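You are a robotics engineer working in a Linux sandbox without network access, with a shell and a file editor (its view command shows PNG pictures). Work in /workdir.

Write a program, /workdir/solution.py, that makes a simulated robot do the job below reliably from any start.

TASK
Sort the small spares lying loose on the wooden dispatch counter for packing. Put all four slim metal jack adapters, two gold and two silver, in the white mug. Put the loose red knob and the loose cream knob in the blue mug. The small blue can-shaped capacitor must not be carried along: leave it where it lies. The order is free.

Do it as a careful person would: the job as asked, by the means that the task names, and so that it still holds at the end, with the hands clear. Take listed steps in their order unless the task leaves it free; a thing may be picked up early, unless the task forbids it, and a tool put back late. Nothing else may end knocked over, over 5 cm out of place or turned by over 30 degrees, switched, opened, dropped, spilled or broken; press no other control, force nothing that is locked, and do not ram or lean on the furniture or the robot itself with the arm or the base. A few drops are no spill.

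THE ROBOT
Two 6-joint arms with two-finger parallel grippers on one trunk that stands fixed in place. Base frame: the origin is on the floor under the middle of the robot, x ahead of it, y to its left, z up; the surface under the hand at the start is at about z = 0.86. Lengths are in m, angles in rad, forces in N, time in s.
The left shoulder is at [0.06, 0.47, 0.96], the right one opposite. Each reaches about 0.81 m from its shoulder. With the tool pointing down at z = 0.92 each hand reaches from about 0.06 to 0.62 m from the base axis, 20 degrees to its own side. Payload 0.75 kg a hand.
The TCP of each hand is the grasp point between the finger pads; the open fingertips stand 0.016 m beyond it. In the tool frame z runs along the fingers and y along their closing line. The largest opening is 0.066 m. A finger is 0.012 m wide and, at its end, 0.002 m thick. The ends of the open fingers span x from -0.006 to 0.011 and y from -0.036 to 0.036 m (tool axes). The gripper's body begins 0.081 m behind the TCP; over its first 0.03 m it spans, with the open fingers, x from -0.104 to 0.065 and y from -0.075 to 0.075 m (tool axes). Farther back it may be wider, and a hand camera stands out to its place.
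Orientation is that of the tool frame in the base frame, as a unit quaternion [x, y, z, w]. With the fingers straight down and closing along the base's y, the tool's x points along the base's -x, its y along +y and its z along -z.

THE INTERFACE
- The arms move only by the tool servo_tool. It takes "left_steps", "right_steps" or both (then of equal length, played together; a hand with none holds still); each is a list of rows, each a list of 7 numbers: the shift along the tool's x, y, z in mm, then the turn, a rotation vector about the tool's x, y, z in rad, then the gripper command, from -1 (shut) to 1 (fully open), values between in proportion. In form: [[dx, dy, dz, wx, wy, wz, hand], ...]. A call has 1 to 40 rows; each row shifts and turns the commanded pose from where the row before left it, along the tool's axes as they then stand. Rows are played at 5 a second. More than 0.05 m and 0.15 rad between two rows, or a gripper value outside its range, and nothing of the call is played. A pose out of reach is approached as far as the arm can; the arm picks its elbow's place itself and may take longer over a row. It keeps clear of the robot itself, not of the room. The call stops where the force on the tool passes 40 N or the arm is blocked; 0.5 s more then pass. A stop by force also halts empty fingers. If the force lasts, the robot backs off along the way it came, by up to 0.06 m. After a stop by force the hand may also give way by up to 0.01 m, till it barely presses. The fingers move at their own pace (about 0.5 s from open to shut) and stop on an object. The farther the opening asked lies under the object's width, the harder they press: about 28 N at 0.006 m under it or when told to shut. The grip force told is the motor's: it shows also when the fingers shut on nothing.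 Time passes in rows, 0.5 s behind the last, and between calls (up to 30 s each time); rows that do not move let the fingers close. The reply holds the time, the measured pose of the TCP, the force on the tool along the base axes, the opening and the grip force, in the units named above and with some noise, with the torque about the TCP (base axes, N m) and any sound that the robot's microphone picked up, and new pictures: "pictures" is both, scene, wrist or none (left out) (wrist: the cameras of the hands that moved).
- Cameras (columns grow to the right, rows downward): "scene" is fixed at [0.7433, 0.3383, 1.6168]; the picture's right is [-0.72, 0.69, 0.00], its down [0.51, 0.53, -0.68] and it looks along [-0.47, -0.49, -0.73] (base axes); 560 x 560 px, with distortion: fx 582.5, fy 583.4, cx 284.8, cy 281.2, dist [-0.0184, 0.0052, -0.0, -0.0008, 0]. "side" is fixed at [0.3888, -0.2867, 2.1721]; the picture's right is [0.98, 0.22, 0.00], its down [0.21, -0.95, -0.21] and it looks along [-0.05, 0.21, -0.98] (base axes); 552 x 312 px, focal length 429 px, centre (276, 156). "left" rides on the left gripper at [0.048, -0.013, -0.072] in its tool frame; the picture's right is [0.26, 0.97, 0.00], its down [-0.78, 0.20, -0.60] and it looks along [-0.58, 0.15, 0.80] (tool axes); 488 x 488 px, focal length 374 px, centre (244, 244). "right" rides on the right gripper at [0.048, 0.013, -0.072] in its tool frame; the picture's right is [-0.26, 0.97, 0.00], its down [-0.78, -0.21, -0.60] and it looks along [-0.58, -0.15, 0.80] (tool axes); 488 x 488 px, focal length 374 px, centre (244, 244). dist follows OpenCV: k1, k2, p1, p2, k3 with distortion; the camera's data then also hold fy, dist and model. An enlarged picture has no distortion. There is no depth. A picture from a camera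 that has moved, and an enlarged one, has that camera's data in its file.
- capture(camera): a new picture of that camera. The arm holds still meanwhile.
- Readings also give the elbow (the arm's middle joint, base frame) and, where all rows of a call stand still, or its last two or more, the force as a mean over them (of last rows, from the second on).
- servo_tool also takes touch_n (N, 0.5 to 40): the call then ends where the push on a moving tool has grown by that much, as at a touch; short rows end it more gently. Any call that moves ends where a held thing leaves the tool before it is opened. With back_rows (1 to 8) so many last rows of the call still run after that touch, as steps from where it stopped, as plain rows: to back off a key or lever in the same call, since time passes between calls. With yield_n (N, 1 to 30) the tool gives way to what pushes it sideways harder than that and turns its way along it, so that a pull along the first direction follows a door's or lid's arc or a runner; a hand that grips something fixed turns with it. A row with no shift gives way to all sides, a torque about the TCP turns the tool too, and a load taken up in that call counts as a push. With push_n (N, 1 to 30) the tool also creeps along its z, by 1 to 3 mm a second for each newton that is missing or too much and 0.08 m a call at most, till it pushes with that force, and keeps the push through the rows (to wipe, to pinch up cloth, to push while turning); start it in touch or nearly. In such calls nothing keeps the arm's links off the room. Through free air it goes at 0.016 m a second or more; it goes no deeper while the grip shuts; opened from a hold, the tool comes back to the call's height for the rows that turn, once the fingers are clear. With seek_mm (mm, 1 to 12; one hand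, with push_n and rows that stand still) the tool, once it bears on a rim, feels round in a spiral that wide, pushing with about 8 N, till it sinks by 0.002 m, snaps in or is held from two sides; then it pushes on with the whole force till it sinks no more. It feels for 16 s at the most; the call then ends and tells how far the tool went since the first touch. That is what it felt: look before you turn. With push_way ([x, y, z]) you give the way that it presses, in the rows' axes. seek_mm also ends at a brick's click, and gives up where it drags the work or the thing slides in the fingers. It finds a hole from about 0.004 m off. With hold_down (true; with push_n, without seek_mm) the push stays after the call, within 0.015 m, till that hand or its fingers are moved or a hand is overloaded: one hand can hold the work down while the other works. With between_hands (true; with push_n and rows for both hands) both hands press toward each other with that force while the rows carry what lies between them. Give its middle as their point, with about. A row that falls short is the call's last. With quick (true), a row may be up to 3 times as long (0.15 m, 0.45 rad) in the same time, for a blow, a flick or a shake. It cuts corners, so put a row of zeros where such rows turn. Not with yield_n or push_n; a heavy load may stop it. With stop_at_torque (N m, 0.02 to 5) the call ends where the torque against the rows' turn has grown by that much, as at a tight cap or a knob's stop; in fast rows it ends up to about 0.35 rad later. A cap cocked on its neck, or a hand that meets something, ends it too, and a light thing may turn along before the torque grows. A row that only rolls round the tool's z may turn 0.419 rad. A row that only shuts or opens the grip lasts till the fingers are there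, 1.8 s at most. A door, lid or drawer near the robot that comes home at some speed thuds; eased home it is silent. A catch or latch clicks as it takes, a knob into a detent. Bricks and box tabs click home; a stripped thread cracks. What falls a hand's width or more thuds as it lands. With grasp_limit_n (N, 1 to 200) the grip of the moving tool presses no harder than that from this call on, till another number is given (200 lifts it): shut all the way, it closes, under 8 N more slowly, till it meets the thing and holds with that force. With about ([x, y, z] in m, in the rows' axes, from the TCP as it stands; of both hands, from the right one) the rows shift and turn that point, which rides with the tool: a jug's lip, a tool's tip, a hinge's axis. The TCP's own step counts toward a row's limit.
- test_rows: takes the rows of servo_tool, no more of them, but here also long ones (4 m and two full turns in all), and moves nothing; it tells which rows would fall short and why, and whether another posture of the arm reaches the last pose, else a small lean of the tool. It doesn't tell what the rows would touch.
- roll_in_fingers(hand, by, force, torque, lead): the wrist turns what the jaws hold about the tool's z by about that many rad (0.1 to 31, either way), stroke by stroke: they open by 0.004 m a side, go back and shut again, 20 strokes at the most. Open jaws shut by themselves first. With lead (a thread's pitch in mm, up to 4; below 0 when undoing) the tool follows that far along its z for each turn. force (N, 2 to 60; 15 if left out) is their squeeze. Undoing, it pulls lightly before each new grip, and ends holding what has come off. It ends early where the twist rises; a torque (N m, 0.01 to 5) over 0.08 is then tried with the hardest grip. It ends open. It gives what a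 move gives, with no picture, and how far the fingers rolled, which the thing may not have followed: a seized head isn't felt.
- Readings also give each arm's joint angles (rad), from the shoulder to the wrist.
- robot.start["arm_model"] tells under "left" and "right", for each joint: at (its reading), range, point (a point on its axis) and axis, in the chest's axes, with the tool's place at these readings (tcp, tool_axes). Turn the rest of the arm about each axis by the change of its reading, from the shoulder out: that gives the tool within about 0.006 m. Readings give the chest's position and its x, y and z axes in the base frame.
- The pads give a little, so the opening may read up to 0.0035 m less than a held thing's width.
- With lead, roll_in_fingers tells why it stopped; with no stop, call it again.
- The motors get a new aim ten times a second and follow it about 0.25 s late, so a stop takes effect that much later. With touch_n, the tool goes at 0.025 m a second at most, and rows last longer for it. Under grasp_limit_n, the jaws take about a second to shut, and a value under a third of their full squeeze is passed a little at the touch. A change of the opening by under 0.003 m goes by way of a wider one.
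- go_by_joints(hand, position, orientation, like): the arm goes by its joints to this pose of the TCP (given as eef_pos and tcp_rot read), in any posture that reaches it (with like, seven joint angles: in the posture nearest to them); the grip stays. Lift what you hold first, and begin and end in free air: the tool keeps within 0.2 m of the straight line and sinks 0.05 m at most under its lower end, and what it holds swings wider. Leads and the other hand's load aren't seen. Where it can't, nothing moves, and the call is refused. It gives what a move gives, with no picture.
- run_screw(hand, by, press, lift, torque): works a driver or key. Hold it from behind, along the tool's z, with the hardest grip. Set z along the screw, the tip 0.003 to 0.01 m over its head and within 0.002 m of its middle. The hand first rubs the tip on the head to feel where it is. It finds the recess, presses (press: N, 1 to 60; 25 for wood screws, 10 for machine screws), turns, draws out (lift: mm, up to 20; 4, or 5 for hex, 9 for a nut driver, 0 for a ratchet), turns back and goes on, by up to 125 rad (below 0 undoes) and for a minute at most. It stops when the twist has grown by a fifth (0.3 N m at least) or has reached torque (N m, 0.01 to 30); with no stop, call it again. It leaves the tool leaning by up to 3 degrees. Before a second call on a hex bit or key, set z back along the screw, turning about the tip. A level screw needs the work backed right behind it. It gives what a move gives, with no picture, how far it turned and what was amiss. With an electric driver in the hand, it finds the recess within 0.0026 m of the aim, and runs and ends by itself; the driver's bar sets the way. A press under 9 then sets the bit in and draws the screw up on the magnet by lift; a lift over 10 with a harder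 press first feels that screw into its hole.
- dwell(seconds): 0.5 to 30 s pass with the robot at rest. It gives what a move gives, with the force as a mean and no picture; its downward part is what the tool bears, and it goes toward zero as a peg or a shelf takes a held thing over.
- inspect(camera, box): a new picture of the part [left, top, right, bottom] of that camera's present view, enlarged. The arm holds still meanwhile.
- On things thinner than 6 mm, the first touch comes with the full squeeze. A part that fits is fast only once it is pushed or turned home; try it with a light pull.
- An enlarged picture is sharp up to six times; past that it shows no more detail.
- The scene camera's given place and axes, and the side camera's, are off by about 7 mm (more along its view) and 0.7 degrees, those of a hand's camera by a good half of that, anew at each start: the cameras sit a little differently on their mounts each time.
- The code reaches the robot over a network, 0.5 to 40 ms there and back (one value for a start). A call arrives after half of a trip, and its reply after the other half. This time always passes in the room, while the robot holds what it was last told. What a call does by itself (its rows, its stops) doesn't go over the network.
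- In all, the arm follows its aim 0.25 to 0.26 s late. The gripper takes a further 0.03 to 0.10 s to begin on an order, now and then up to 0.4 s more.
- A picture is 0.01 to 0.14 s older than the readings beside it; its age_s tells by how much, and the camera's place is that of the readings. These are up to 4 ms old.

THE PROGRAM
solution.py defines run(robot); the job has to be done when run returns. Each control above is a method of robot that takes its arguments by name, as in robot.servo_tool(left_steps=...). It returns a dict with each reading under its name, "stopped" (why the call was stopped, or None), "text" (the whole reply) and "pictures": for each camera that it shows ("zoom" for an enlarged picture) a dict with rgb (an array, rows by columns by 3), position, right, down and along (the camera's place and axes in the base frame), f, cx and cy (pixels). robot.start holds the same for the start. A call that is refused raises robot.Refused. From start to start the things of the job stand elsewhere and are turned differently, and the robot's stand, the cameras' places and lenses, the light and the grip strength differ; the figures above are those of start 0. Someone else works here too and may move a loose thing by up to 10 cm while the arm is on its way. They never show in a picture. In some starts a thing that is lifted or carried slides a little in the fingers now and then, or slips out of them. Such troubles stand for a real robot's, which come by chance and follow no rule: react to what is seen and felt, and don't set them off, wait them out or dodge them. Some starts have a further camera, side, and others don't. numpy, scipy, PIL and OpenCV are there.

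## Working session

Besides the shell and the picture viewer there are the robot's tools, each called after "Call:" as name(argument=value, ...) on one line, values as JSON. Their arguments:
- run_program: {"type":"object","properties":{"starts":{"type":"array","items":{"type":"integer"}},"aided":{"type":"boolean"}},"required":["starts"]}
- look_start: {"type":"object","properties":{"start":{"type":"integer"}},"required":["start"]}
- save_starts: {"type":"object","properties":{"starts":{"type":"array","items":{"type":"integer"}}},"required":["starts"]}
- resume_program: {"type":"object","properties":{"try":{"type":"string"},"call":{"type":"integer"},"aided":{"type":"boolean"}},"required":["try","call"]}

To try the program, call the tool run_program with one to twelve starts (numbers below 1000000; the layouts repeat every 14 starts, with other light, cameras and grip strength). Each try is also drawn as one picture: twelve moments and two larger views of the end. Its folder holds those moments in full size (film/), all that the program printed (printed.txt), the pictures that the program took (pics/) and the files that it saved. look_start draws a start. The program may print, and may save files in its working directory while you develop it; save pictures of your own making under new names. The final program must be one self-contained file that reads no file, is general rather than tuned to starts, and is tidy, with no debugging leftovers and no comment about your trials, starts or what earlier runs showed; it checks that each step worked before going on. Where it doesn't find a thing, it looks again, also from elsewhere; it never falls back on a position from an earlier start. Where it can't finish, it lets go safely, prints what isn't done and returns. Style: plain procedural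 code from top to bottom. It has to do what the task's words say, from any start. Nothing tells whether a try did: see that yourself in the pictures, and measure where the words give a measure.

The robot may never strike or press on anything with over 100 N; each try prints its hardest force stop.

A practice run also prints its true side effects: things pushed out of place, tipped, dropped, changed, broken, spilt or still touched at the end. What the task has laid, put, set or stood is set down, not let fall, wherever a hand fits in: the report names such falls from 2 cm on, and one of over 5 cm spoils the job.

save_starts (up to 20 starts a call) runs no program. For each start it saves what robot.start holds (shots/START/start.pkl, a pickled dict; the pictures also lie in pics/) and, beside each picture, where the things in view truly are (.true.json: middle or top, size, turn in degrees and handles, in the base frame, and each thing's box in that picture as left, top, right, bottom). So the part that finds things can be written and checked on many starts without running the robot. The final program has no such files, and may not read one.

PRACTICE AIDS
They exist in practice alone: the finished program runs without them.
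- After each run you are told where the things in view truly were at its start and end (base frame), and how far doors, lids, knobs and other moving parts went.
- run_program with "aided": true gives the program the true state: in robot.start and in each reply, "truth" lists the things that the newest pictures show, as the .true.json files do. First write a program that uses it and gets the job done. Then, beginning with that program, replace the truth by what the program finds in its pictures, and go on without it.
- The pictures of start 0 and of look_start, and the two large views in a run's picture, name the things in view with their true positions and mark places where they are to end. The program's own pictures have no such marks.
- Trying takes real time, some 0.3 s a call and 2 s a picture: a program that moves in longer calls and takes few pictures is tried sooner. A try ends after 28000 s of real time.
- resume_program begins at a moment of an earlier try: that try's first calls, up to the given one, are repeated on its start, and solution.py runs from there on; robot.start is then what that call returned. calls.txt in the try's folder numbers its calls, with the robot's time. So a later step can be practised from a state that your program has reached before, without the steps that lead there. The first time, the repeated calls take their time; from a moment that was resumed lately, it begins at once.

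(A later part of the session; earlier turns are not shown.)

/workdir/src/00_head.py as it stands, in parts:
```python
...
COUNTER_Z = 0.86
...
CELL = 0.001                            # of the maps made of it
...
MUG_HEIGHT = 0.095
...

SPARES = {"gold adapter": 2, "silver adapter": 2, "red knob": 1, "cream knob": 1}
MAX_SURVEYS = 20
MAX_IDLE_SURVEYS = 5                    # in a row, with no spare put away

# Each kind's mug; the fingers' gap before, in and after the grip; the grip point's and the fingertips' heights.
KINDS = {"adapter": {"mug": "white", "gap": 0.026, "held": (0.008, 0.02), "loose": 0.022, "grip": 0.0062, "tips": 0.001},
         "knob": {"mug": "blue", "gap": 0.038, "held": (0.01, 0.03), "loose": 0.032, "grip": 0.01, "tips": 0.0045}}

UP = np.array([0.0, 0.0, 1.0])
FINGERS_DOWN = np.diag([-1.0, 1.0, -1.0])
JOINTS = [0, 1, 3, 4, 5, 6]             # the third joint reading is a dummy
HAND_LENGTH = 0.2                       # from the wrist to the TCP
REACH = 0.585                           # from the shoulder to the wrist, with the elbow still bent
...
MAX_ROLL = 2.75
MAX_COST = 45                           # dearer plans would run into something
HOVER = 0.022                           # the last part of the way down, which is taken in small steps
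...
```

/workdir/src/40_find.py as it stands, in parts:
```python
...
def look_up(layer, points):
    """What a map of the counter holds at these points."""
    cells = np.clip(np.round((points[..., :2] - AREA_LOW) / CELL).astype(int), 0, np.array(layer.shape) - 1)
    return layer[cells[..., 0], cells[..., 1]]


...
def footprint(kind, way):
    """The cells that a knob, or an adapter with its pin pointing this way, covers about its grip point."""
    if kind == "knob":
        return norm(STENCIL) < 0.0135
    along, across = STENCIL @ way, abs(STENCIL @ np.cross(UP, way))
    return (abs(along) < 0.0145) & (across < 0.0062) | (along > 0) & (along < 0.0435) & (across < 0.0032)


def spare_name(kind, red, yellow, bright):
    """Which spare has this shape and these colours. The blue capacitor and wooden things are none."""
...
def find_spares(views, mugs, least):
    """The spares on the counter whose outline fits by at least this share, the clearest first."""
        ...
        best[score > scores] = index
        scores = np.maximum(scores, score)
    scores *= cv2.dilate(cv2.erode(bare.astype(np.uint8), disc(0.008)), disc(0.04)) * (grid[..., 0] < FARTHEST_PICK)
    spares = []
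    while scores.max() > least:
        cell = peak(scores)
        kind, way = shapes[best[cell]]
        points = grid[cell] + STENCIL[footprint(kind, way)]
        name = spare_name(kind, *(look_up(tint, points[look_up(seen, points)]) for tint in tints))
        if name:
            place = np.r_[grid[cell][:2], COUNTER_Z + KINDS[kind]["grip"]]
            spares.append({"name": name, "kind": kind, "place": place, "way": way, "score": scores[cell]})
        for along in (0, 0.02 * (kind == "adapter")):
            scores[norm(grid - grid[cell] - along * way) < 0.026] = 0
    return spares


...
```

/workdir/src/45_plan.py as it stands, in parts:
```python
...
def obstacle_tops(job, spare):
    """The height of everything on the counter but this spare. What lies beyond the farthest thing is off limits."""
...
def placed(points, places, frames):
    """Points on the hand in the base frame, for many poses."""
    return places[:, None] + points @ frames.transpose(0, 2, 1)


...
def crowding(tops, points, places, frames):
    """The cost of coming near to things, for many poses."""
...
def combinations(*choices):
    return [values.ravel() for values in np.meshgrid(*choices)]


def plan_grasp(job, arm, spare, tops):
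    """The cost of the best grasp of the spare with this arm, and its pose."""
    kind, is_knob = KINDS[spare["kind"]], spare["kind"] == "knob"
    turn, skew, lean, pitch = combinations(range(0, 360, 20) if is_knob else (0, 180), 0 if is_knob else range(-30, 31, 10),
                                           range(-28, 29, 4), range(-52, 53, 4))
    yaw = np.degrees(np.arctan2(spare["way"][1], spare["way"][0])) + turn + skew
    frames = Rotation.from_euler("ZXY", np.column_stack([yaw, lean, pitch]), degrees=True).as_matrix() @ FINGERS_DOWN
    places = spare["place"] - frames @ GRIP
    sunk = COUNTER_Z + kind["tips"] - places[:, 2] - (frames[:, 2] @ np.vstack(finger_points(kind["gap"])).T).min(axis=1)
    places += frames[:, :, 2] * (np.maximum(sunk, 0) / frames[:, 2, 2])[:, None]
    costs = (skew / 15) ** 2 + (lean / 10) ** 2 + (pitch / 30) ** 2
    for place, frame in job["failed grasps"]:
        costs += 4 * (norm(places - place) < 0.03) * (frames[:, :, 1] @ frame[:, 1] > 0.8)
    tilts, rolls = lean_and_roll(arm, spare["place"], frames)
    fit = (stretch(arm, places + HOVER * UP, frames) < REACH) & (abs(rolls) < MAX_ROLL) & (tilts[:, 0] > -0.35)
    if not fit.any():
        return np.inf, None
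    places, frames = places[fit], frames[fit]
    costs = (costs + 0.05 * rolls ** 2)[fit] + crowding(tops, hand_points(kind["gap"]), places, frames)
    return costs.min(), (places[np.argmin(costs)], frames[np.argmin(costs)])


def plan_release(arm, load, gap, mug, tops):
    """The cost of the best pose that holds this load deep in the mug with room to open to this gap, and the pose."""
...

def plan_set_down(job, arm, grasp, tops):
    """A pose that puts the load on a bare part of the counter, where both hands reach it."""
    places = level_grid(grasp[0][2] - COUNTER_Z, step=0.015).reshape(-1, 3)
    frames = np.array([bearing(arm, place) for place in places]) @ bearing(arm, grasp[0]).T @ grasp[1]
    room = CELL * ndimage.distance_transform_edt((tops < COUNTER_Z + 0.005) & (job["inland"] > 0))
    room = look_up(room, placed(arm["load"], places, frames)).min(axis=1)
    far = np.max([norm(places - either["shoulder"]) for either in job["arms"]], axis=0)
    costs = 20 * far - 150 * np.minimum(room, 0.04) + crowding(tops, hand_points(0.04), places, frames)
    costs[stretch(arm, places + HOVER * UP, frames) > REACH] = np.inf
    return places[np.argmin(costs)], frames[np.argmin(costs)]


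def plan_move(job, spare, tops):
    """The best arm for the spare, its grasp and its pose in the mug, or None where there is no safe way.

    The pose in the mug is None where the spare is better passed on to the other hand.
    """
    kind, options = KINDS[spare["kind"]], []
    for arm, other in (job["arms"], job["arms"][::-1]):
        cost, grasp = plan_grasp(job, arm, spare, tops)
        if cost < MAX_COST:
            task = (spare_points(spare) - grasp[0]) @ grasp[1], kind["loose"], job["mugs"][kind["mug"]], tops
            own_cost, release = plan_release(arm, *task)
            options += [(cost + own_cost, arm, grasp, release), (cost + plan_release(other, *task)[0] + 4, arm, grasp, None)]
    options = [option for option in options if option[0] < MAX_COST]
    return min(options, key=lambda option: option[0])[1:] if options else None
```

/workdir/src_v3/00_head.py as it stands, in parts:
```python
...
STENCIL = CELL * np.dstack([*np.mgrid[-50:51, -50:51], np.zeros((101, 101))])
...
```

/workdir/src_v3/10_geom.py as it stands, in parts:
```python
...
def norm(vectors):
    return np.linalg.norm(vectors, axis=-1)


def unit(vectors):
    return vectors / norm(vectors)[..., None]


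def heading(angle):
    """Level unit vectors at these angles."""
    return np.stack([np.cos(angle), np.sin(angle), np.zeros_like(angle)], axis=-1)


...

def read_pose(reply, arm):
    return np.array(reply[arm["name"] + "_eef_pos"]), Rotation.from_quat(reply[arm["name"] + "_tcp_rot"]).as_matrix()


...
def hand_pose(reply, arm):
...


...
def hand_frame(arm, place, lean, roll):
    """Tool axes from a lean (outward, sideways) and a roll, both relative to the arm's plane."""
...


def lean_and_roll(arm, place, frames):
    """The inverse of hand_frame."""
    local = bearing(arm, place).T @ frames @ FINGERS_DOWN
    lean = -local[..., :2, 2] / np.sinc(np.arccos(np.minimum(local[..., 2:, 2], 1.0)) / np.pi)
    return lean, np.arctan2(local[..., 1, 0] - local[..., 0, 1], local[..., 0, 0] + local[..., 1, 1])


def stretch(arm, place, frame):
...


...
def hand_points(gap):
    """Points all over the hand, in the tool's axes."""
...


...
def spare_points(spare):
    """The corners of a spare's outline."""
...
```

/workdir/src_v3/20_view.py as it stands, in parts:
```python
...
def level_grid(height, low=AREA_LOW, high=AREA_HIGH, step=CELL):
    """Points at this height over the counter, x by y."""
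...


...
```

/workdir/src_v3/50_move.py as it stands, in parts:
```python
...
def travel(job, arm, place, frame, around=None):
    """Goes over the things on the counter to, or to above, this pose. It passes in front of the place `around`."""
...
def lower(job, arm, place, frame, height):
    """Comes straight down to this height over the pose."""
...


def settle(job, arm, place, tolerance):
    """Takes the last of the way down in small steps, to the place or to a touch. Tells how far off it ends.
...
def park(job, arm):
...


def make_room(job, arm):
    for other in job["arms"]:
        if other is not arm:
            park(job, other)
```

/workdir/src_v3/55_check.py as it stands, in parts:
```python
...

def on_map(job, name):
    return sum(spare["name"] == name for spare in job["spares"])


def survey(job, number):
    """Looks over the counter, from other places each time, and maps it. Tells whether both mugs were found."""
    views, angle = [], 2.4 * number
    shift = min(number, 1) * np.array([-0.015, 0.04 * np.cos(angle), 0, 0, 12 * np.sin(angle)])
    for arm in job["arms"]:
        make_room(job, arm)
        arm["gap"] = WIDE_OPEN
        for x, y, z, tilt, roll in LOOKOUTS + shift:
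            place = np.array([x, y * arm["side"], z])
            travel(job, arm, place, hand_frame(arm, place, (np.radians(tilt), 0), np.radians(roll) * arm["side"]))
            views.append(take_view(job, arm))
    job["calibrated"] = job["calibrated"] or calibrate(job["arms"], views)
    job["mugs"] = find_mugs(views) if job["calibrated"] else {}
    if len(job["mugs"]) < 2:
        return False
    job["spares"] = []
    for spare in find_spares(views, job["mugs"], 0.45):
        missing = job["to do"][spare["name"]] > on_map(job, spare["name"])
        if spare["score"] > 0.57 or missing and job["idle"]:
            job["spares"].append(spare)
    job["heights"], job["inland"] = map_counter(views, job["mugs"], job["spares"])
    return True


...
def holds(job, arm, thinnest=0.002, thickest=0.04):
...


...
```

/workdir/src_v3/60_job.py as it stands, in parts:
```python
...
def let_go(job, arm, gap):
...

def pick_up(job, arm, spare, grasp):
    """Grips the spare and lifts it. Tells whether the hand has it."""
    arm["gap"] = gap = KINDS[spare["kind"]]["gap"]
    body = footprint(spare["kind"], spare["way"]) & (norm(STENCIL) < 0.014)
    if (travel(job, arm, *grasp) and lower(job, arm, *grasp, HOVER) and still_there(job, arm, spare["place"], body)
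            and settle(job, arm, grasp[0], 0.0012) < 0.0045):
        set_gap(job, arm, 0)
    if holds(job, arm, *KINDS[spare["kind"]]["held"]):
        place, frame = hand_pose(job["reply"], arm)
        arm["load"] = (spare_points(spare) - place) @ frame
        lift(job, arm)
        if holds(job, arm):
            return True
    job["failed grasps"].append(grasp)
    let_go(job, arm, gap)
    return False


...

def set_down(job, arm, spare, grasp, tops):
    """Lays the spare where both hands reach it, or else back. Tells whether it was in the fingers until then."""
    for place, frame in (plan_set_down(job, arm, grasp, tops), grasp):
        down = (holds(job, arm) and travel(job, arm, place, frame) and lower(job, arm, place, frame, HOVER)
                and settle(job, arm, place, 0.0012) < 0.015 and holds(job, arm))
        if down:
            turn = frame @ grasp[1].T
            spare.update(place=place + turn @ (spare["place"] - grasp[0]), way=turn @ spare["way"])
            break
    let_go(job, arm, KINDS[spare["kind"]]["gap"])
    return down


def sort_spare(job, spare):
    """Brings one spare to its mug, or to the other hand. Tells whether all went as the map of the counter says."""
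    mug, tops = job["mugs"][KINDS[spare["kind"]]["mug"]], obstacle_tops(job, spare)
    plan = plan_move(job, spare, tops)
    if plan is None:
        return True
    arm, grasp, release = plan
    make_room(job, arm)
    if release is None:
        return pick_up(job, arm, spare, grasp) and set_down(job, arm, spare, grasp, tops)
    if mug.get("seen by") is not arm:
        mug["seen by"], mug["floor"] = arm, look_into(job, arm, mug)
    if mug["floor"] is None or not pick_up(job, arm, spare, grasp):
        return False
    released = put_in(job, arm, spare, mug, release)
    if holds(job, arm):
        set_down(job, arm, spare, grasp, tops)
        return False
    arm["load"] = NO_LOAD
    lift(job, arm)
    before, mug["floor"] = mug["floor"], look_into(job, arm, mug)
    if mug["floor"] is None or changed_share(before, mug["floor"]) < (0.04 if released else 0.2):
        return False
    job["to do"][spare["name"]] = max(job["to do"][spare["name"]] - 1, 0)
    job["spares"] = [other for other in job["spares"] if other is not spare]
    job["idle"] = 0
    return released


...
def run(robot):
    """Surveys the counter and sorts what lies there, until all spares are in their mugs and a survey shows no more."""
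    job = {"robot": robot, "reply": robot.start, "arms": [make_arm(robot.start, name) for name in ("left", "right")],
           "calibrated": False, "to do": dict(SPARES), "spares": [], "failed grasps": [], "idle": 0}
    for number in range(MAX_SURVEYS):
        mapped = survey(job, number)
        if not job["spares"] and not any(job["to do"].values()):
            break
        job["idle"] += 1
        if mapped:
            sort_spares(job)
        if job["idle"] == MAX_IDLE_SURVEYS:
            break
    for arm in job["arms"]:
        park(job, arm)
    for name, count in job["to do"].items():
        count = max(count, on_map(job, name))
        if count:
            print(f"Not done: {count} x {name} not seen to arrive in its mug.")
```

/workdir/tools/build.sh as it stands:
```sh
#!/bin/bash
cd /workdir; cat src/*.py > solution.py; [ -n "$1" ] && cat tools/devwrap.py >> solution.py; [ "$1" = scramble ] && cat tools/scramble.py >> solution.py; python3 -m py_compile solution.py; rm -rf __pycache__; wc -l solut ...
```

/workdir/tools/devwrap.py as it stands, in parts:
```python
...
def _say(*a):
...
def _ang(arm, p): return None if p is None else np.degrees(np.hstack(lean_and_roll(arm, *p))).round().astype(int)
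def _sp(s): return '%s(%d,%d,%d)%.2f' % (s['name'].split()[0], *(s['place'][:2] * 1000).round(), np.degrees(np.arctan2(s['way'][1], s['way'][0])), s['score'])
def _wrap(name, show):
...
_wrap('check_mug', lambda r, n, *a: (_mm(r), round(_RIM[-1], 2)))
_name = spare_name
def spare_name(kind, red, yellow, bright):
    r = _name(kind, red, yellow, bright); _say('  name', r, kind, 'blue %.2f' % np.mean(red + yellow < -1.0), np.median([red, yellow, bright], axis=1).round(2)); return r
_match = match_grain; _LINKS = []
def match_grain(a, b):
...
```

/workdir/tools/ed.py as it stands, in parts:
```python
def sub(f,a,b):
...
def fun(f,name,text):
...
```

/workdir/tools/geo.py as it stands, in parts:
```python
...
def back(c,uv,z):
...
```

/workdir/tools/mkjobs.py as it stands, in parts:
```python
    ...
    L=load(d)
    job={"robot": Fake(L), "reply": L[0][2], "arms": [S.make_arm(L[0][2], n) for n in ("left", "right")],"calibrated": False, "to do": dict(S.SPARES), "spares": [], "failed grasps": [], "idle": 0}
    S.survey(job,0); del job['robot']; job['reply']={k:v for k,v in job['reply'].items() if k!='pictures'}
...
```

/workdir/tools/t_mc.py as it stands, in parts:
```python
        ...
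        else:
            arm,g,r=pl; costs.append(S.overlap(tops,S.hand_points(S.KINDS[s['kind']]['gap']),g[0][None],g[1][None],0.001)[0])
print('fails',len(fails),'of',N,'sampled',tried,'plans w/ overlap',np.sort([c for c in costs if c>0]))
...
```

```bash
cd /workdir; cat > /tmp/g.py <<'E'
import sys; sys.path.insert(0,'/workdir/tools')
from replay import *
cv2.setNumThreads(1)
S=source(); name=S.spare_name; rec=[]
for f in sorted(glob.glob('/tmp/top/*.pkl'))[int(sys.argv[1])::2]:
    mugs,T=pickle.load(open(f,'rb')); cur=[]
    def sn(kind,r,y,b):
        cur.append((name(kind,r,y,b),kind,np.array([r,y,b]))); return 'x'
    S.spare_name=sn
    S.top_view=lambda *a: [t.astype('f4') if t.dtype!=bool else t for t in T]
    for s,c in zip(S.find_spares([],mugs,.40),cur):
        pts=s['place']+S.STENCIL[S.footprint(s['kind'],s['way'])]
        rec.append((f[9:-4],s,*c,np.array([S.look_up(t,pts) for t in T[:3]],'f4')))
pickle.dump(rec,open('/tmp/g%s.pkl'%sys.argv[1],'wb'))
E
(python3 /tmp/g.py 0 & python3 /tmp/g.py 1; wait); cat > /tmp/g2.py <<'E'
import pickle,numpy as np
np.set_printoptions(precision=2,suppress=True,linewidth=200)
R=pickle.load(open('/tmp/g0.pkl','rb'))+pickle.load(open('/tmp/g1.pkl','rb'))
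L=[]
for f,s,n,kind,c,raw in R:
    m=np.median(c,axis=1)
    if kind=='adapter' and n!='silver adapter' and m[1]<0.3 or n is None and m[0]>-.25:
        print(f[4:],(s['place'][:2]*1000).round(),'%.2f'%s['score'],str(n)[:4],kind[0],m,'raw',np.median(raw,axis=1),'p75',np.percentile([c[1]-c[0],c[1]+.22*c[2],c[2]],75,axis=1))
    if n=='gold adapter': L.append(np.percentile([c[1]-c[0],c[1]+.22*c[2],c[2]],75,axis=1))
print(np.min(L,0))
E
python3 /tmp/g2.py
```

```text
start67_0 [ 531. -493.] 0.51 None a [ 0.09 -0.76 -0.11] raw [ 0.1  -0.74 -0.31] p75 [-0.52 -0.5  -0.05]
start67_0 [ 580. -482.] 0.41 None k [ 0.05  0.05 -0.15] raw [ 0.08  0.06 -0.42] p75 [ 0.03  0.05 -0.12]
start69_0 [ 385. -185.] 0.82 gold a [ 0.02  0.29 -0.26] raw [ 0.01  0.29 -0.3 ] p75 [ 0.4   0.41 -0.04]
start69_0 [417. 235.] 0.41 None a [ 0.11  0.17 -0.6 ] raw [ 0.13  0.19 -0.78] p75 [ 0.11  0.11 -0.47]
start66_1 [383. -84.] 0.84 gold a [ 0.05  0.29 -0.21] raw [ 0.05  0.29 -0.24] p75 [0.38 0.4  0.06]
start74_0 [ 584. -477.] 0.40 None a [ 0.03 -0.   -0.19] raw [ 0.06 -0.01 -0.48] p75 [ 0.01  0.03 -0.13]
start74_2 [669. 202.] 0.44 None a [ 0.11  0.15 -1.1 ] raw [ 0.1   0.16 -1.33] p75 [ 0.06 -0.07 -0.82]
start79_1 [ 331. -182.] 0.71 gold a [ 0.04  0.28 -0.14] raw [ 0.04  0.29 -0.16] p75 [0.39 0.41 0.16]
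start79_1 [669. 200.] 0.45 None k [ 0.07  0.16 -0.83] raw [ 0.07  0.17 -1.07] p75 [ 0.08 -0.02 -0.54]
start79_1 [416. 209.] 0.42 None k [ 0.12  0.18 -0.54] raw [ 0.13  0.2  -0.73] p75 [ 0.14  0.15 -0.33]
start79_3 [ 331. -182.] 0.75 gold a [ 0.05  0.29 -0.21] raw [ 0.05  0.3  -0.24] p75 [0.42 0.44 0.14]
start79_3 [421. 229.] 0.41 None a [ 0.11  0.18 -0.63] raw [ 0.13  0.2  -0.82] p75 [ 0.11  0.1  -0.46]
start86_1 [425. 206.] 0.42 None k [ 0.11  0.18 -0.52] raw [ 0.12  0.19 -0.73] p75 [ 0.14  0.15 -0.28]
start88_1 [419. 212.] 0.42 None a [ 0.11  0.17 -0.62] raw [ 0.13  0.19 -0.81] p75 [ 0.09  0.09 -0.5 ]
start89_1 [ 366. -198.] 0.88 gold a [ 0.01  0.24 -0.24] raw [ 0.01  0.25 -0.3 ] p75 [0.41 0.41 0.08]
start89_1 [409. 213.] 0.44 None k [ 0.12  0.18 -0.54] raw [ 0.13  0.19 -0.73] p75 [ 0.12  0.15 -0.32]
start89_3 [414. 234.] 0.42 None a [ 0.12  0.19 -0.64] raw [ 0.13  0.21 -0.81] p75 [ 0.12  0.09 -0.47]
start92_1 [ 656. -217.] 0.74 None a [ 0.08 -0.21 -0.53] raw [ 0.23  0.   -1.8 ] p75 [-0.18 -0.19 -0.36]
start92_1 [663. 192.] 0.55 None k [ 0.09 -0.   -0.82] raw [ 0.08  0.   -1.11] p75 [ 0.01 -0.05 -0.44]
start92_1 [414. 199.] 0.41 None a [ 0.11  0.16 -0.58] raw [ 0.12  0.17 -0.76] p75 [ 0.13  0.14 -0.31]
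start92_1 [419. 226.] 0.40 None a [ 0.12  0.2  -0.59] raw [ 0.14  0.21 -0.78] p75 [ 0.11  0.13 -0.45]
start98_1 [417. 207.] 0.42 None k [ 0.1   0.15 -0.51] raw [ 0.11  0.16 -0.72] p75 [ 0.12  0.13 -0.29]
start101_0 [ 346. -221.] 0.78 None a [-0.02  0.15  0.06] raw [-0.02  0.16  0.01] p75 [0.3  0.3  0.28]
start101_2 [ 583. -330.] 0.89 None a [-0.04  0.15  0.4 ] raw [-0.    0.22 -0.01] p75 [0.31 0.39 0.72]
start101_2 [415. 206.] 0.43 None a [ 0.09  0.16 -0.57] raw [ 0.1   0.18 -0.77] p75 [ 0.13  0.13 -0.31]
start102_0 [ 591. -475.] 0.43 None a [ 0.07  0.06 -0.21] raw [ 0.11  0.06 -0.43] p75 [ 0.04  0.07 -0.14]
start102_2 [413. 211.] 0.42 None k [ 0.12  0.2  -0.55] raw [ 0.13  0.21 -0.75] p75 [ 0.13  0.16 -0.31]
start103_0 [ 367. -198.] 0.82 gold a [ 0.03  0.29 -0.25] raw [ 0.03  0.3  -0.3 ] p75 [ 0.38  0.39 -0.04]
start103_0 [667.  49.] 0.43 None a [ 0.18  0.14 -0.4 ] raw [ 0.2   0.2  -0.53] p75 [-0.    0.09 -0.07]
start103_0 [669. 209.] 0.40 None a [ 0.09  0.08 -0.94] raw [ 0.08  0.09 -1.18] p75 [ 0.03 -0.08 -0.78]
start103_2 [410. 210.] 0.43 None a [ 0.11  0.18 -0.62] raw [ 0.12  0.2  -0.78] p75 [ 0.1   0.13 -0.34]
start110_2 [413. 205.] 0.42 None k [ 0.1   0.14 -0.52] raw [ 0.11  0.15 -0.73] p75 [ 0.11  0.11 -0.31]
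start67_1 [411. 209.] 0.41 None k [ 0.13  0.2  -0.57] raw [ 0.14  0.22 -0.75] p75 [ 0.12  0.15 -0.36]
start68_1 [411. 200.] 0.42 None a [ 0.09  0.17 -0.67] raw [ 0.11  0.19 -0.85] p75 [ 0.11  0.11 -0.36]
start69_1 [ 385. -184.] 0.81 gold a [ 0.01  0.24 -0.15] raw [ 0.01  0.25 -0.2 ] p75 [0.41 0.42 0.03]
start69_1 [412. 209.] 0.43 None a [ 0.09  0.16 -0.6 ] raw [ 0.1   0.18 -0.81] p75 [ 0.14  0.16 -0.31]
start66_0 [383. -84.] 0.84 gold a [ 0.05  0.28 -0.23] raw [ 0.05  0.29 -0.25] p75 [0.37 0.39 0.06]
start66_0 [669.  60.] 0.43 None a [ 0.13  0.06 -0.37] raw [ 0.15  0.08 -0.35] p75 [-0.    0.02 -0.21]
start66_0 [ 345. -450.] 0.41 None a [ 0.13 -0.66 -0.27] raw [ 0.15 -0.74 -0.31] p75 [-0.46 -0.44 -0.09]
start66_0 [423. 160.] 0.40 None a [ 0.1   0.15 -0.59] raw [ 0.11  0.17 -0.81] p75 [ 0.09  0.07 -0.44]
start66_2 [669. 143.] 0.46 None a [ 0.01  0.01 -0.56] raw [ 0.02  0.06 -0.83] p75 [ 0.04 -0.09 -0.23]
start66_2 [424. 160.] 0.41 None a [ 0.09  0.14 -0.56] raw [ 0.1   0.16 -0.78] p75 [ 0.08  0.06 -0.47]
start74_1 [414. 205.] 0.40 None a [ 0.1   0.17 -0.58] raw [ 0.11  0.19 -0.77] p75 [ 0.15  0.14 -0.3 ]
start79_2 [669. 200.] 0.48 None a [ 0.09  0.15 -0.98] raw [ 0.08  0.15 -1.25] p75 [ 0.07 -0.04 -0.73]
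start79_2 [669.  41.] 0.41 None a [ 0.2   0.25 -0.57] raw [ 0.19  0.27 -0.52] p75 [ 0.08  0.16 -0.18]
start86_0 [419. -36.] 0.89 gold a [ 0.02  0.3  -0.24] raw [ 0.02  0.29 -0.31] p75 [0.4  0.41 0.08]
start86_0 [ 428. -320.] 0.69 gold a [0.03 0.21 0.13] raw [0.04 0.22 0.02] p75 [0.28 0.31 0.32]
start89_0 [666.  56.] 0.56 None a [ 0.18  0.16 -0.38] raw [ 0.19  0.21 -0.53] p75 [ 0.01  0.1  -0.1 ]
start89_0 [669. 209.] 0.44 None a [ 0.08  0.16 -0.91] raw [ 0.08  0.19 -1.17] p75 [ 0.13  0.   -0.77]
start89_2 [666.  40.] 0.58 None a [ 0.19  0.18 -0.42] raw [ 0.18  0.21 -0.47] p75 [0.04 0.13 0.03]
start92_0 [665.  -9.] 0.65 None k [ 0.1  -0.04 -0.47] raw [ 0.23  0.08 -1.43] p75 [-0.08 -0.01 -0.08]
start92_0 [ 663. -214.] 0.61 None k [ 0.06 -0.09 -0.23] raw [ 0.22  0.06 -1.34] p75 [-0.07 -0.   -0.05]
start92_0 [ 660. -240.] 0.44 None a [ 0.1  -0.07 -0.37] raw [ 0.22  0.1  -1.49] p75 [-0.09  0.04 -0.18]
start92_0 [669. 101.] 0.44 None a [ 0.14  0.04 -0.21] raw [ 0.19  0.1  -0.63] p75 [-0.07  0.05  0.03]
start92_2 [666. 191.] 0.48 None a [ 0.05  0.06 -0.59] raw [ 0.07  0.07 -0.91] p75 [ 0.02 -0.07 -0.41]
start92_2 [421. 209.] 0.42 None a [ 0.12  0.18 -0.61] raw [ 0.13  0.2  -0.81] p75 [ 0.09  0.09 -0.53]
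start97_1 [ 405. -255.] 0.77 None a [ 0.01  0.17 -0.12] raw [ 0.02  0.19 -0.2 ] p75 [0.31 0.34 0.15]
start97_1 [411. 215.] 0.43 None k [ 0.13  0.2  -0.58] raw [ 0.14  0.21 -0.76] p75 [ 0.11  0.15 -0.36]
start98_0 [ 448. -129.] 0.87 gold a [ 0.01  0.29 -0.1 ] raw [ 0.01  0.29 -0.2 ] p75 [0.43 0.46 0.23]
start98_0 [ 485. -496.] 0.47 None a [ 0.08 -0.61 -0.22] raw [ 0.07 -0.62 -0.2 ] p75 [-0.39 -0.39 -0.11]
start98_2 [669.  34.] 0.41 None a [ 0.19  0.24 -0.48] raw [ 0.17  0.26 -0.48] p75 [ 0.07  0.15 -0.07]
start98_2 [669. 198.] 0.41 None a [ 0.08  0.1  -0.96] raw [ 0.09  0.12 -1.18] p75 [ 0.05 -0.08 -0.73]
start101_1 [ 583. -329.] 0.87 None a [-0.04  0.1   0.33] raw [ 0.01  0.18 -0.09] p75 [0.31 0.4  0.62]
start101_1 [ 346. -221.] 0.79 None a [-0.02  0.17  0.03] raw [-0.02  0.18 -0.02] p75 [0.31 0.31 0.24]
start101_3 [ 581. -335.] 0.88 gold a [0.04 0.28 0.05] raw [ 0.08  0.35 -0.35] p75 [0.33 0.42 0.24]
start101_3 [ 586. -309.] 0.43 None a [ 0.04  0.2  -0.03] raw [ 0.07  0.26 -0.31] p75 [0.35 0.44 0.39]
start102_1 [551. -26.] 0.94 gold a [ 0.06  0.29 -0.1 ] raw [ 0.06  0.3  -0.2 ] p75 [0.36 0.44 0.21]
start102_1 [ 483. -261.] 0.75 gold a [ 0.    0.22 -0.09] raw [ 0.    0.23 -0.15] p75 [0.33 0.34 0.1 ]
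start102_1 [ 635. -374.] 0.46 None k [ 0.07  0.05 -0.23] raw [ 0.2   0.26 -0.86] p75 [ 0.01  0.03 -0.13]
start102_3 [ 635. -375.] 0.54 None k [ 0.07  0.06 -0.23] raw [ 0.19  0.27 -0.87] p75 [ 0.03  0.05 -0.12]
start102_3 [669. 204.] 0.43 None a [ 0.12  0.11 -1.02] raw [ 0.11  0.1  -1.26] p75 [ 0.02 -0.09 -0.77]
start103_1 [667.  47.] 0.49 None a [ 0.17  0.18 -0.42] raw [ 0.19  0.22 -0.56] p75 [ 0.03  0.1  -0.09]
start103_1 [669. 209.] 0.43 None a [ 0.09  0.1  -0.93] raw [ 0.08  0.12 -1.18] p75 [ 0.05 -0.07 -0.77]
start104_2 [405. 209.] 0.43 None k [ 0.12  0.18 -0.62] raw [ 0.13  0.19 -0.82] p75 [ 0.11  0.13 -0.41]
start110_3 [669. 196.] 0.46 None a [ 0.08  0.12 -0.99] raw [ 0.07  0.13 -1.29] p75 [ 0.06 -0.08 -0.74]
[ 0.28  0.31 -0.36]
```

```bash
cd /workdir; cat > /tmp/g3.py <<'E'
import pickle,numpy as np
np.set_printoptions(precision=2,suppress=True,linewidth=200)
R=pickle.load(open('/tmp/g0.pkl','rb'))+pickle.load(open('/tmp/g1.pkl','rb'))
G={}
for f,s,n,kind,c,raw in R:
    m=np.median(c,axis=1)
    if n is None: n='gold adapter' if np.percentile(c[1]-c[0],75)>.22 else 'cap' if m[0]<-.25 else 'other'
    G.setdefault(n,[]).append([*np.percentile(c[1]-c[0],[70,80,90]),*np.percentile(c[1]+c[0],[15,30,40]),np.percentile(c[0],30),*m])
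for n,v in G.items(): print('%-15s'%n,len(v),np.min(v,0),'\n',' '*17,np.max(v,0))
E
python3 /tmp/g3.py; grep -h "pick_up (True" runs/0{08,09,10,11}_*/dev.txt | sed 's/.*True, //; s/)//' | cut -c1-5 | sort | uniq -c | tr '\n' ';'; python3 - <<'E'
import json,glob
t=json.load(open(glob.glob('/workdir/shots/0/pics/*scene*.true.json')[0]))
for x in (t if isinstance(t,list) else t['things']):
    if 'capac' in str(x) or 'knob' in str(x): print(x)
E
```

```text
gold adapter    63 [ 0.26  0.3   0.35 -0.44 -0.13 -0.06 -0.11 -0.04  0.1  -0.55] 
                   [0.53 0.57 0.63 0.6  0.69 0.73 0.12 0.15 0.58 0.4 ]
silver adapter  68 [-0.13 -0.12 -0.1  -0.96 -0.91 -0.84 -0.37 -0.26 -0.44 -0.34] 
                   [ 0.02  0.08  0.28 -0.18 -0.17 -0.17 -0.07 -0.06 -0.09  0.38]
red knob        31 [-0.9  -0.84 -0.77  0.36  0.53  0.58  0.52  0.71 -0.08 -0.92] 
                   [-0.5  -0.34 -0.22  0.62  0.72  0.79  0.81  0.91  0.01 -0.63]
cream knob      36 [ 0.03  0.03  0.04 -0.31 -0.29 -0.28 -0.17 -0.15 -0.12  0.27] 
                   [ 0.06  0.07  0.08 -0.24 -0.22 -0.2  -0.13 -0.11 -0.07  0.48]
cap             49 [-0.2  -0.18 -0.13 -1.27 -1.11 -1.05 -0.46 -0.4  -0.59 -0.55] 
                   [-0.12 -0.1  -0.04 -0.98 -0.91 -0.86 -0.36 -0.31 -0.47 -0.2 ]
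other           55 [-0.59 -0.46 -0.31 -0.9  -0.81 -0.74 -0.04  0.01 -0.76 -1.1 ] 
                   [ 0.14  0.16  0.18  0.24  0.28  0.45  0.17  0.2   0.25 -0.11]
      4 0.010;    159 0.011;      4 0.017;     37 0.018;     14 0.019;      1 0.023;     18 0.025;{'name': 'spare knob', 'centre': [0.459, 0.014, 0.869], 'size': [0.028, 0.027, 0.018], 'yaw': -90.0, 'tilt': 0, 'foot_top_z': [0.86, 0.878], 'box': [258, 418, 277, 437]}
{'name': 'spare knob', 'centre': [0.428, 0.113, 0.869], 'size': [0.028, 0.027, 0.018], 'yaw': -27.0, 'tilt': 0, 'foot_top_z': [0.86, 0.878], 'box': [322, 449, 342, 471]}
{'name': 'capacitor', 'centre': [0.365, 0.083, 0.869], 'size': [0.018, 0.045, 0.017], 'yaw': 17.0, 'tilt': 0, 'foot_top_z': [0.86, 0.877], 'box': [331, 405, 362, 425]}
```

```bash
cd /workdir; cat > /tmp/g4.py <<'E'
import sys; sys.path.insert(0,'/workdir/tools')
from replay import *
S=source()
np.set_printoptions(precision=2,suppress=True,linewidth=200)
R=pickle.load(open('/tmp/g0.pkl','rb'))+pickle.load(open('/tmp/g1.pkl','rb'))
ft=lambda c:[*np.percentile(c[1]+c[0],[10,20,30]),*np.percentile(c[0],[10,20,30]),*np.median(c,axis=1)]
A=[];C=[]
for f,s,n,kind,c,raw in R:
    if n=='silver adapter':
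        if s['score']<.6: print(f,s['place'],s['score'],np.array(ft(c)))
        else: A.append(ft(c))
    if n is None and np.median(c[0])<-.25:
        mugs,T=pickle.load(open(f'/tmp/top/{f}.pkl','rb'))
        for a in range(0,360,30):
            pts=s['place']+S.STENCIL[S.footprint('adapter',S.heading(np.radians(a)))]
            C.append(ft(np.array([S.look_up(t,pts) for t in T[:3]],'f4')))
print(np.min(A,0),np.max(A,0)); print(np.min(C,0),np.max(C,0))
E
python3 /tmp/g4.py
```

```text
010_start66_1 [0.33 0.17 0.87] 0.40454546 [-0.98 -0.94 -0.91 -0.41 -0.39 -0.37 -0.26 -0.44 -0.15]
011_start102_2 [0.67 0.26 0.87] 0.4064931 [-0.19 -0.18 -0.17 -0.08 -0.07 -0.07 -0.06 -0.09  0.2 ]
[-0.81 -0.61 -0.56 -0.35 -0.27 -0.25 -0.22 -0.32 -0.34] [-0.39 -0.38 -0.36 -0.21 -0.17 -0.16 -0.12 -0.13  0.38]
[-1.36 -1.19 -1.14 -0.58 -0.5  -0.47 -0.39 -0.57 -0.85] [-1.05 -0.95 -0.86 -0.42 -0.38 -0.33 -0.04 -0.12 -0.03]
```

```bash
cd /workdir; cat > /tmp/e.py <<'E'
import sys; sys.path.insert(0,'/workdir/tools')
from ed import *
s=open('/workdir/src/00_head.py').read()
a=s.index('SPARES = {'); b=s.index('UP = np')
s=s[:a]+'''MAX_SURVEYS = 20
MAX_IDLE_SURVEYS = 5                    # in a row, with no spare put away

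# Each kind's number and mug, the fingers' gap before, in and after the grip, and the grip's and fingertips' heights.
KINDS = {"adapter": {"count": 4, "mug": "white", "gap": 0.026, "held": (0.008, 0.014), "loose": 0.022,
                     "grip": 0.0062, "tips": 0.001},
         "knob": {"count": 2, "mug": "blue", "gap": 0.038, "held": (0.01, 0.03), "loose": 0.032,
                  "grip": 0.01, "tips": 0.0045}}

'''+s[b:]
open('/workdir/src/00_head.py','w').write(s)
fun('src/40_find.py','spare_name','''
def has_spare_colours(kind, red, yellow, bright):
    """Whether these tints are those of a red or cream knob, or of a gold or silver adapter."""
    if np.percentile(red + yellow, 20) < -0.77:     # the blue capacitor
        return False
    colourless = -0.3 < np.median(red) < -0.07
    if kind == "knob":
        return np.median(red) > 0.45 or colourless and np.median(bright) > 0
    return np.percentile(yellow - red, 85) > 0.24 or colourless
''')
sub('src/40_find.py','''        name = spare_name(kind, *(look_up(tint, points[look_up(seen, points)]) for tint in tints))
        if name:
''','''        if has_spare_colours(kind, *(look_up(tint, points[look_up(seen, points)]) for tint in tints)):
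''')
sub('src/40_find.py','{"name": name, "kind"','{"kind"')
sub('src/55_check.py','''def on_map(job, name):
    return sum(spare["name"] == name for spare in job["spares"])''','''def on_map(job, kind):
    """How many spares of this kind lie on the counter, as far as is known."""
    return sum(spare["kind"] == kind for spare in job["spares"])''')
sub('src/55_check.py','job["to do"][spare["name"]] > on_map(job, spare["name"])','job["to do"][spare["kind"]] > on_map(job, spare["kind"])')
sub('src/60_job.py','job["to do"][spare["name"]] = max(job["to do"][spare["name"]] - 1, 0)','job["to do"][spare["kind"]] = max(job["to do"][spare["kind"]] - 1, 0)')
sub('src/60_job.py','''           "calibrated": False, "to do": dict(SPARES), "spares": [], "failed grasps": [], "idle": 0}''',
'''           "to do": {kind: KINDS[kind]["count"] for kind in KINDS},
           "calibrated": False, "spares": [], "failed grasps": [], "idle": 0}''')
sub('src/60_job.py','''    for name, count in job["to do"].items():
        count = max(count, on_map(job, name))
        if count:
            print(f"Not done: {count} x {name} not seen to arrive in its mug.")''','''    for kind, count in job["to do"].items():
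        count = max(count, on_map(job, kind))
        if count:
            print(f"Not done: {count} {kind}(s) not seen to arrive in the {KINDS[kind]['mug']} mug.")''')
fun('src/45_plan.py','plan_set_down','''
def plan_set_down(job, arm, spare, grasp, tops):
    """A pose that lays the spare on a bare place which both hands reach, lengthwise to the other arm."""
    x, y, yaw = combinations(np.arange(0.33, 0.52, 0.015), np.arange(-0.15, 0.16, 0.015), np.radians(range(0, 360, 20)))
    places = np.column_stack([x, y, np.full_like(x, grasp[0][2])])
    turns = Rotation.from_rotvec(np.outer(yaw, UP)).as_matrix()
    frames, away = turns @ grasp[1], places - other_arm(job, arm)["shoulder"]
    room = CELL * ndimage.distance_transform_edt((tops < COUNTER_Z + 0.005) & (job["inland"] > 0))
    room = look_up(room, placed(in_hand(spare, grasp), places, frames)).min(axis=1)
    costs = 30 * norm(away) - 150 * np.minimum(room, 0.04) + 3 * np.cross(turns @ spare["way"], unit(away))[:, 2] ** 2
    return cheapest(arm, KINDS[spare["kind"]]["gap"], tops, places, frames, costs - 0.5 * np.cos(yaw))[1] or grasp
''')
sub('src/45_plan.py','''    tilts, rolls = lean_and_roll(arm, spare["place"], frames)
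    fit = (stretch(arm, places + HOVER * UP, frames) < REACH) & (abs(rolls) < MAX_ROLL) & (tilts[:, 0] > -0.35)
    if not fit.any():
        return np.inf, None
    places, frames = places[fit], frames[fit]
    costs = (costs + 0.05 * rolls ** 2)[fit] + crowding(tops, hand_points(kind["gap"]), places, frames)
    return costs.min(), (places[np.argmin(costs)], frames[np.argmin(costs)])
''','''    return cheapest(arm, kind["gap"], tops, places, frames, costs)
''')
sub('src/45_plan.py','def plan_grasp(','''def cheapest(arm, gap, tops, places, frames, costs):
    """The least cost, crowding included, among those of the poses that the arm can take, and that pose."""
    leans, rolls = lean_and_roll(arm, places, frames)
    fit = (stretch(arm, places + HOVER * UP, frames) < REACH) & (abs(rolls) < MAX_ROLL) & (leans[:, 0] > -0.35)
    if not fit.any():
        return np.inf, None
    places, frames = places[fit], frames[fit]
    costs = (costs + 0.05 * rolls ** 2)[fit] + crowding(tops, hand_points(gap), places, frames)
    return costs.min(), (places[np.argmin(costs)], frames[np.argmin(costs)])


def plan_grasp(''')
fun('src/45_plan.py','plan_move','''
def plan_direct(job, arm, spare, tops):
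    """The cost of this arm's grasp, the further cost of its pose in the mug, and the two poses."""
    cost, grasp = plan_grasp(job, arm, spare, tops)
    if cost > MAX_COST:
        return np.inf, np.inf, None, None
    kind = KINDS[spare["kind"]]
    further, release = plan_release(arm, in_hand(spare, grasp), kind["loose"], job["mugs"][kind["mug"]], tops)
    return cost, further, grasp, release


def plan_move(job, spare, tops):
    """The best arm for the spare, its grasp and its pose in the mug, or None where there is no safe way.

    The pose in the mug is None where the spare is better passed on to the other hand.
    """
    options = []
    for arm in job["arms"]:
        cost, further, grasp, release = plan_direct(job, arm, spare, tops)
        options.append((cost + further, arm, grasp, release))
        if grasp and further > PASS_ON_COST:
            passed_on = carried(spare, grasp, plan_set_down(job, arm, spare, grasp, tops))
            further = PASS_ON_COST + sum(plan_direct(job, other_arm(job, arm), passed_on, tops)[:2])
            options.append((cost + further, arm, grasp, None))
    cost, *plan = min(options, key=lambda option: option[0])
    return plan if cost < MAX_COST else None
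''')
fun('src/10_geom.py','bearing','''
def bearing(arm, places):
    """The turn about the vertical from straight ahead to each place, seen from the shoulder."""
    ahead = unit((places - arm["shoulder"]) * [1, 1, 0])
    return np.stack(np.broadcast_arrays(ahead, np.cross(UP, ahead), UP), axis=-1)
''')
sub('src/10_geom.py','''def lean_and_roll(arm, place, frames):
    """The inverse of hand_frame."""
    local = bearing(arm, place).T @''','''def lean_and_roll(arm, places, frames):
    """The inverse of hand_frame."""
    local = bearing(arm, places).swapaxes(-1, -2) @''')
sub('src/10_geom.py','def read_pose(','''def other_arm(job, arm):
    return next(other for other in job["arms"] if other is not arm)


def read_pose(''')
s=open('/workdir/src/10_geom.py').read().rstrip('\n')
s+='''


def in_hand(spare, grasp):
    """The corners of a spare's outline in the axes of the hand that grips it."""
    return (spare_points(spare) - grasp[0]) @ grasp[1]


def carried(spare, grasp, pose):
    """The spare as it lies when the hand has gripped it at the one pose and let it go at the other."""
    turn = pose[1] @ grasp[1].T
    return {**spare, "place": pose[0] + turn @ (spare["place"] - grasp[0]), "way": turn @ spare["way"]}


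'''
open('/workdir/src/10_geom.py','w').write(s)
sub('src/60_job.py','''        place, frame = hand_pose(job["reply"], arm)
        arm["load"] = (spare_points(spare) - place) @ frame
''','''        arm["load"] = in_hand(spare, hand_pose(job["reply"], arm))
''')
fun('src/60_job.py','set_down','''
def set_down(job, arm, spare, grasp, tops):
    """Lays the spare where both hands reach it, or else back. Tells whether it was in the fingers until then."""
    for pose in (plan_set_down(job, arm, spare, grasp, tops), grasp):
        down = (holds(job, arm) and travel(job, arm, *pose) and lower(job, arm, *pose, HOVER)
                and settle(job, arm, pose[0], 0.0012) < 0.015 and holds(job, arm))
        if down:
            spare.update(carried(spare, grasp, pose))
            break
    let_go(job, arm, KINDS[spare["kind"]]["gap"])
    return down
''')
s=open('/workdir/src/50_move.py').read(); s=s[:s.index('def make_room')]; open('/workdir/src/50_move.py','w').write(s)
sub('src/55_check.py','make_room(job, arm)','park(job, other_arm(job, arm))')
sub('src/60_job.py','make_room(job, arm)','park(job, other_arm(job, arm))')
E
python3 /tmp/e.py; cat tools/scramble.py; cat tools/sum.sh; cat > /tmp/t110.py <<'E'
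import sys,time; sys.path.insert(0,'/workdir/tools')
from replay import *
S=source(); job=pickle.load(open('/tmp/job110.pkl','rb')); sp=job['spares'][0]
for k in range(3):
    tops=S.obstacle_tops(job,sp); t=time.time(); arm,g,r=S.plan_move(job,sp,tops)
    print(sp['place'],sp['way'],arm['name'],np.degrees(np.hstack(S.lean_and_roll(arm,*g))),r is not None,time.time()-t)
    if r: break
    sp.update(S.carried(sp,g,S.plan_set_down(job,arm,sp,g,tops)))
E
python3 /tmp/t110.py
```

```text
_job_run = _run
def _run(robot):
    job = {"robot": robot, "reply": robot.start, "arms": [make_arm(robot.start, name) for name in ("left", "right")],
           "calibrated": False, "to do": dict(SPARES), "spares": [], "failed grasps": [], "idle": 0}
    survey(job, 0)
    seed = int(abs(robot.start['left_eef_pos'][0]) * 1e4 + abs(robot.start['right_eef_pos'][1]) * 1e4); rng = np.random.default_rng(seed)
    grid = level_grid(0); last = None
    modes = list(rng.permutation(_MODES))
    for spare in list(job['spares']):
        mode = modes.pop()
        heights = job['heights'].copy()
        for m in job['mugs'].values():
            d = norm((grid - m['place'])[..., :2])
            job['heights'][(d < 0.05) | (d < 0.12) & (grid[..., 0] > m['place'][0] - 0.02) & (grid[..., 1] < m['place'][1] + 0.06) & (job['inland'] < 0.33)] = 0
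        tops = obstacle_tops(job, spare)
        cost, grasp, arm = min(((*plan_grasp(job, a, spare, tops), a) for a in job['arms']), key=lambda o: o[0] + 10 * norm(o[2]['shoulder'] - spare['place']))
        if cost > 12: continue
        load = (spare_points(spare) - grasp[0]) @ grasp[1]
        room = CELL * ndimage.distance_transform_edt((tops < COUNTER_Z + 0.005) & (job['inland'] > 0.02))
        n = 6000
        if mode == 'shadow':
            m = min(job['mugs'].values(), key=lambda m: norm(m['place'] - arm['shoulder']))
            xy = m['place'][:2] + [0.02, -0.065] + rng.normal(0, 0.01, (n, 2))
        elif mode == 'mug':
            m = min(job['mugs'].values(), key=lambda m: norm(m['place'] - arm['shoulder']))
            xy = m['place'][:2] + heading(rng.uniform(1.5, 4.7, n))[:, :2] * rng.uniform(0.045, 0.085, (n, 1))
        elif mode == 'near':
            xy = spare['place'][:2] + rng.normal(0, 0.06, (n, 2))
        else:
            xy = spare['place'][:2] + rng.normal(0, 0.04, (n, 2))
        pts = np.column_stack([xy, np.full(n, spare['place'][2] + 0.004)])
        tilt = 0.9 if mode == 'drop' else 0.5
        frames = np.array([hand_frame(arm, p, (rng.uniform(0.7 if mode == 'drop' else 0, tilt), rng.uniform(-.35, .35)), rng.uniform(-2.6, 2.6)) for p in pts])
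        places = pts - frames @ GRIP; gap = KINDS[spare['kind']]['loose']
        lowest = placed(np.vstack([load - 0.0, *finger_points(gap)]), places, frames)[..., 2]
        lowest[:, :len(load)] -= KINDS[spare['kind']]['grip']
        places[:, 2] += COUNTER_Z + 0.002 - lowest.min(1) + (0.06 if mode == 'drop' else 0)
        dense = np.vstack([load, (load + np.roll(load, 2, 0)) / 2])
        clear = look_up(room, placed(dense, places, frames)).min(1)
        ok = (overlap(tops, hand_points(gap), places, frames, 0.002) < 0) & (clear > 0.001) & (stretch(arm, places + HOVER * UP, frames) < REACH) & (look_up(job['inland'], places) > 0.06)
        if not ok.any():
            _say('SCRAMBLE none', spare['name'], mode); continue
        score = np.where(ok, {'shadow': 0 * clear, 'mug': clear, 'near': clear, 'drop': -clear}[mode] + places[:, 2] * (mode != 'drop'), np.inf)
        place, frame = places[score.argmin()], frames[score.argmin()]
        make_room(job, arm)
        if not pick_up(job, arm, spare, grasp): break
        travel(job, arm, place, frame) and lower(job, arm, place, frame, HOVER) and settle(job, arm, place, 0.0012)
        let_go(job, arm, gap)
        turn = frame @ grasp[1].T
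        spare.update(place=place + turn @ (spare["place"] - grasp[0]), way=unit((turn @ spare["way"]) * [1, 1, 0]))
        _say('SCRAMBLE', mode, _sp(spare))
    _say('SCRAMBLED')
    robot.start = {**robot.start, **job['reply']}
    _job_run(robot)
_MODES = ['shadow', 'shadow', 'mug', 'near', 'near', 'drop']
#!/bin/bash
cd /workdir; for d in runs/$1_*; do echo "== $d"; cat $d/printed.txt | tail -5; grep -E "TEXT|False|\(None|None$|links|real" $d/dev.txt | grep -v " name " | cut -c1-130; grep find_spares $d/dev.txt | grep -oE "[a-z]+\([^)]*\)0\.[3-6][0-9]" | tr '\n' ' '; echo -n "| mug "; grep check_mug $d/dev.txt | grep -v None | sed 's/.*, //; s/)//' | sort -n | head -2 | tr '\n' ' '; echo -n "| chg "; grep changed_share $d/dev.txt | sed 's/.*(//; s/,.*//' | sort -n | head -2 | tr '\n' ' '; echo; doneTraceback (most recent call last):
  File "/tmp/t110.py", line 5, in <module>
    tops=S.obstacle_tops(job,sp); t=time.time(); arm,g,r=S.plan_move(job,sp,tops)
                                                         ~~~~~~~~~~~^^^^^^^^^^^^^
  File "/workdir/src/45_plan.py", line 118, in plan_move
    if grasp and further > PASS_ON_COST:
                           ^^^^^^^^^^^^
NameError: name 'PASS_ON_COST' is not defined
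```

```bash
cd /workdir; cat > /tmp/e.py <<'E'
import sys; sys.path.insert(0,'/workdir/tools')
from ed import *
sub('src/00_head.py','HOVER = ','PASS_ON_COST = 4                        # of laying a spare down for the other hand\nHOVER = ')
sub('src/60_job.py','''    if holds(job, arm):
        set_down(''','''    if holds(job, arm):     # the mug is gone from its place and may stand anywhere near it
        tops[norm(level_grid(MUG_HEIGHT) - mug["place"]) < 0.15] = COUNTER_Z + MUG_HEIGHT
        set_down(''')
sub('tools/devwrap.py',"s['name'].split()[0]","s['kind']")
s=open('/workdir/tools/devwrap.py').read(); a=s.index('_name = spare_name'); b=s.index('_match = ')
s=s[:a]+'''_name = has_spare_colours
def has_spare_colours(kind, red, yellow, bright):
    r = _name(kind, red, yellow, bright); _say('  name', r, kind, 'blue %.2f gold %.2f' % (np.percentile(red + yellow, 20), np.percentile(yellow - red, 85)), np.median([red, yellow, bright], axis=1).round(2)); return r
'''+s[b:]; open('/workdir/tools/devwrap.py','w').write(s)
sub('tools/scramble.py','dict(SPARES)','{"adapter": 4, "knob": 2}'); sub('tools/scramble.py',"spare['name']","spare['kind']"); sub('tools/scramble.py','make_room(job, arm)','park(job, other_arm(job, arm))')
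sub('tools/mkjobs.py','dict(S.SPARES)','{"adapter": 4, "knob": 2}')
sub('tools/t_mc.py',"s['name']","s['kind']")
sub('tools/t_mc.py',"            arm,g,r=pl;","""            if pl[2] is None:
                s2=S.carried(s,pl[1],S.plan_set_down(job,pl[0],s,pl[1],tops)); p2=S.plan_move(job,s2,tops)
                print('relay',s['kind'],s['place'][:2],pl[0]['name'],s2['place'][:2],p2 and (p2[0]['name'],np.degrees(np.hstack(S.lean_and_roll(p2[0],*p2[1]))).round(),p2[2] is not None))
            arm,g,r=pl;""")
E
python3 /tmp/e.py; python3 /tmp/t110.py; (python3 tools/t_mc.py 1 130 0.006 1 fall > /tmp/a.txt & python3 tools/t_mc.py 2 100 0.01 1 mug > /tmp/b.txt; wait); cat /tmp/a.txt /tmp/b.txt
```

```text
[0.438 0.067 0.866] [-0.819  0.574  0.   ] left [-0.   -0.   11.77] False 1.129183053970337
[ 0.345 -0.018  0.866] [-0.087 -0.996  0.   ] right [-0.    -0.    27.062] True 1.2739529609680176
relay adapter [0.453 0.048] left [0.435 0.032] ('right', array([18.,  9., 38.]), True)
fails 0 of 130 sampled 130 plans w/ overlap [0.005 0.027]
fails 0 of 100 sampled 100 plans w/ overlap []
```

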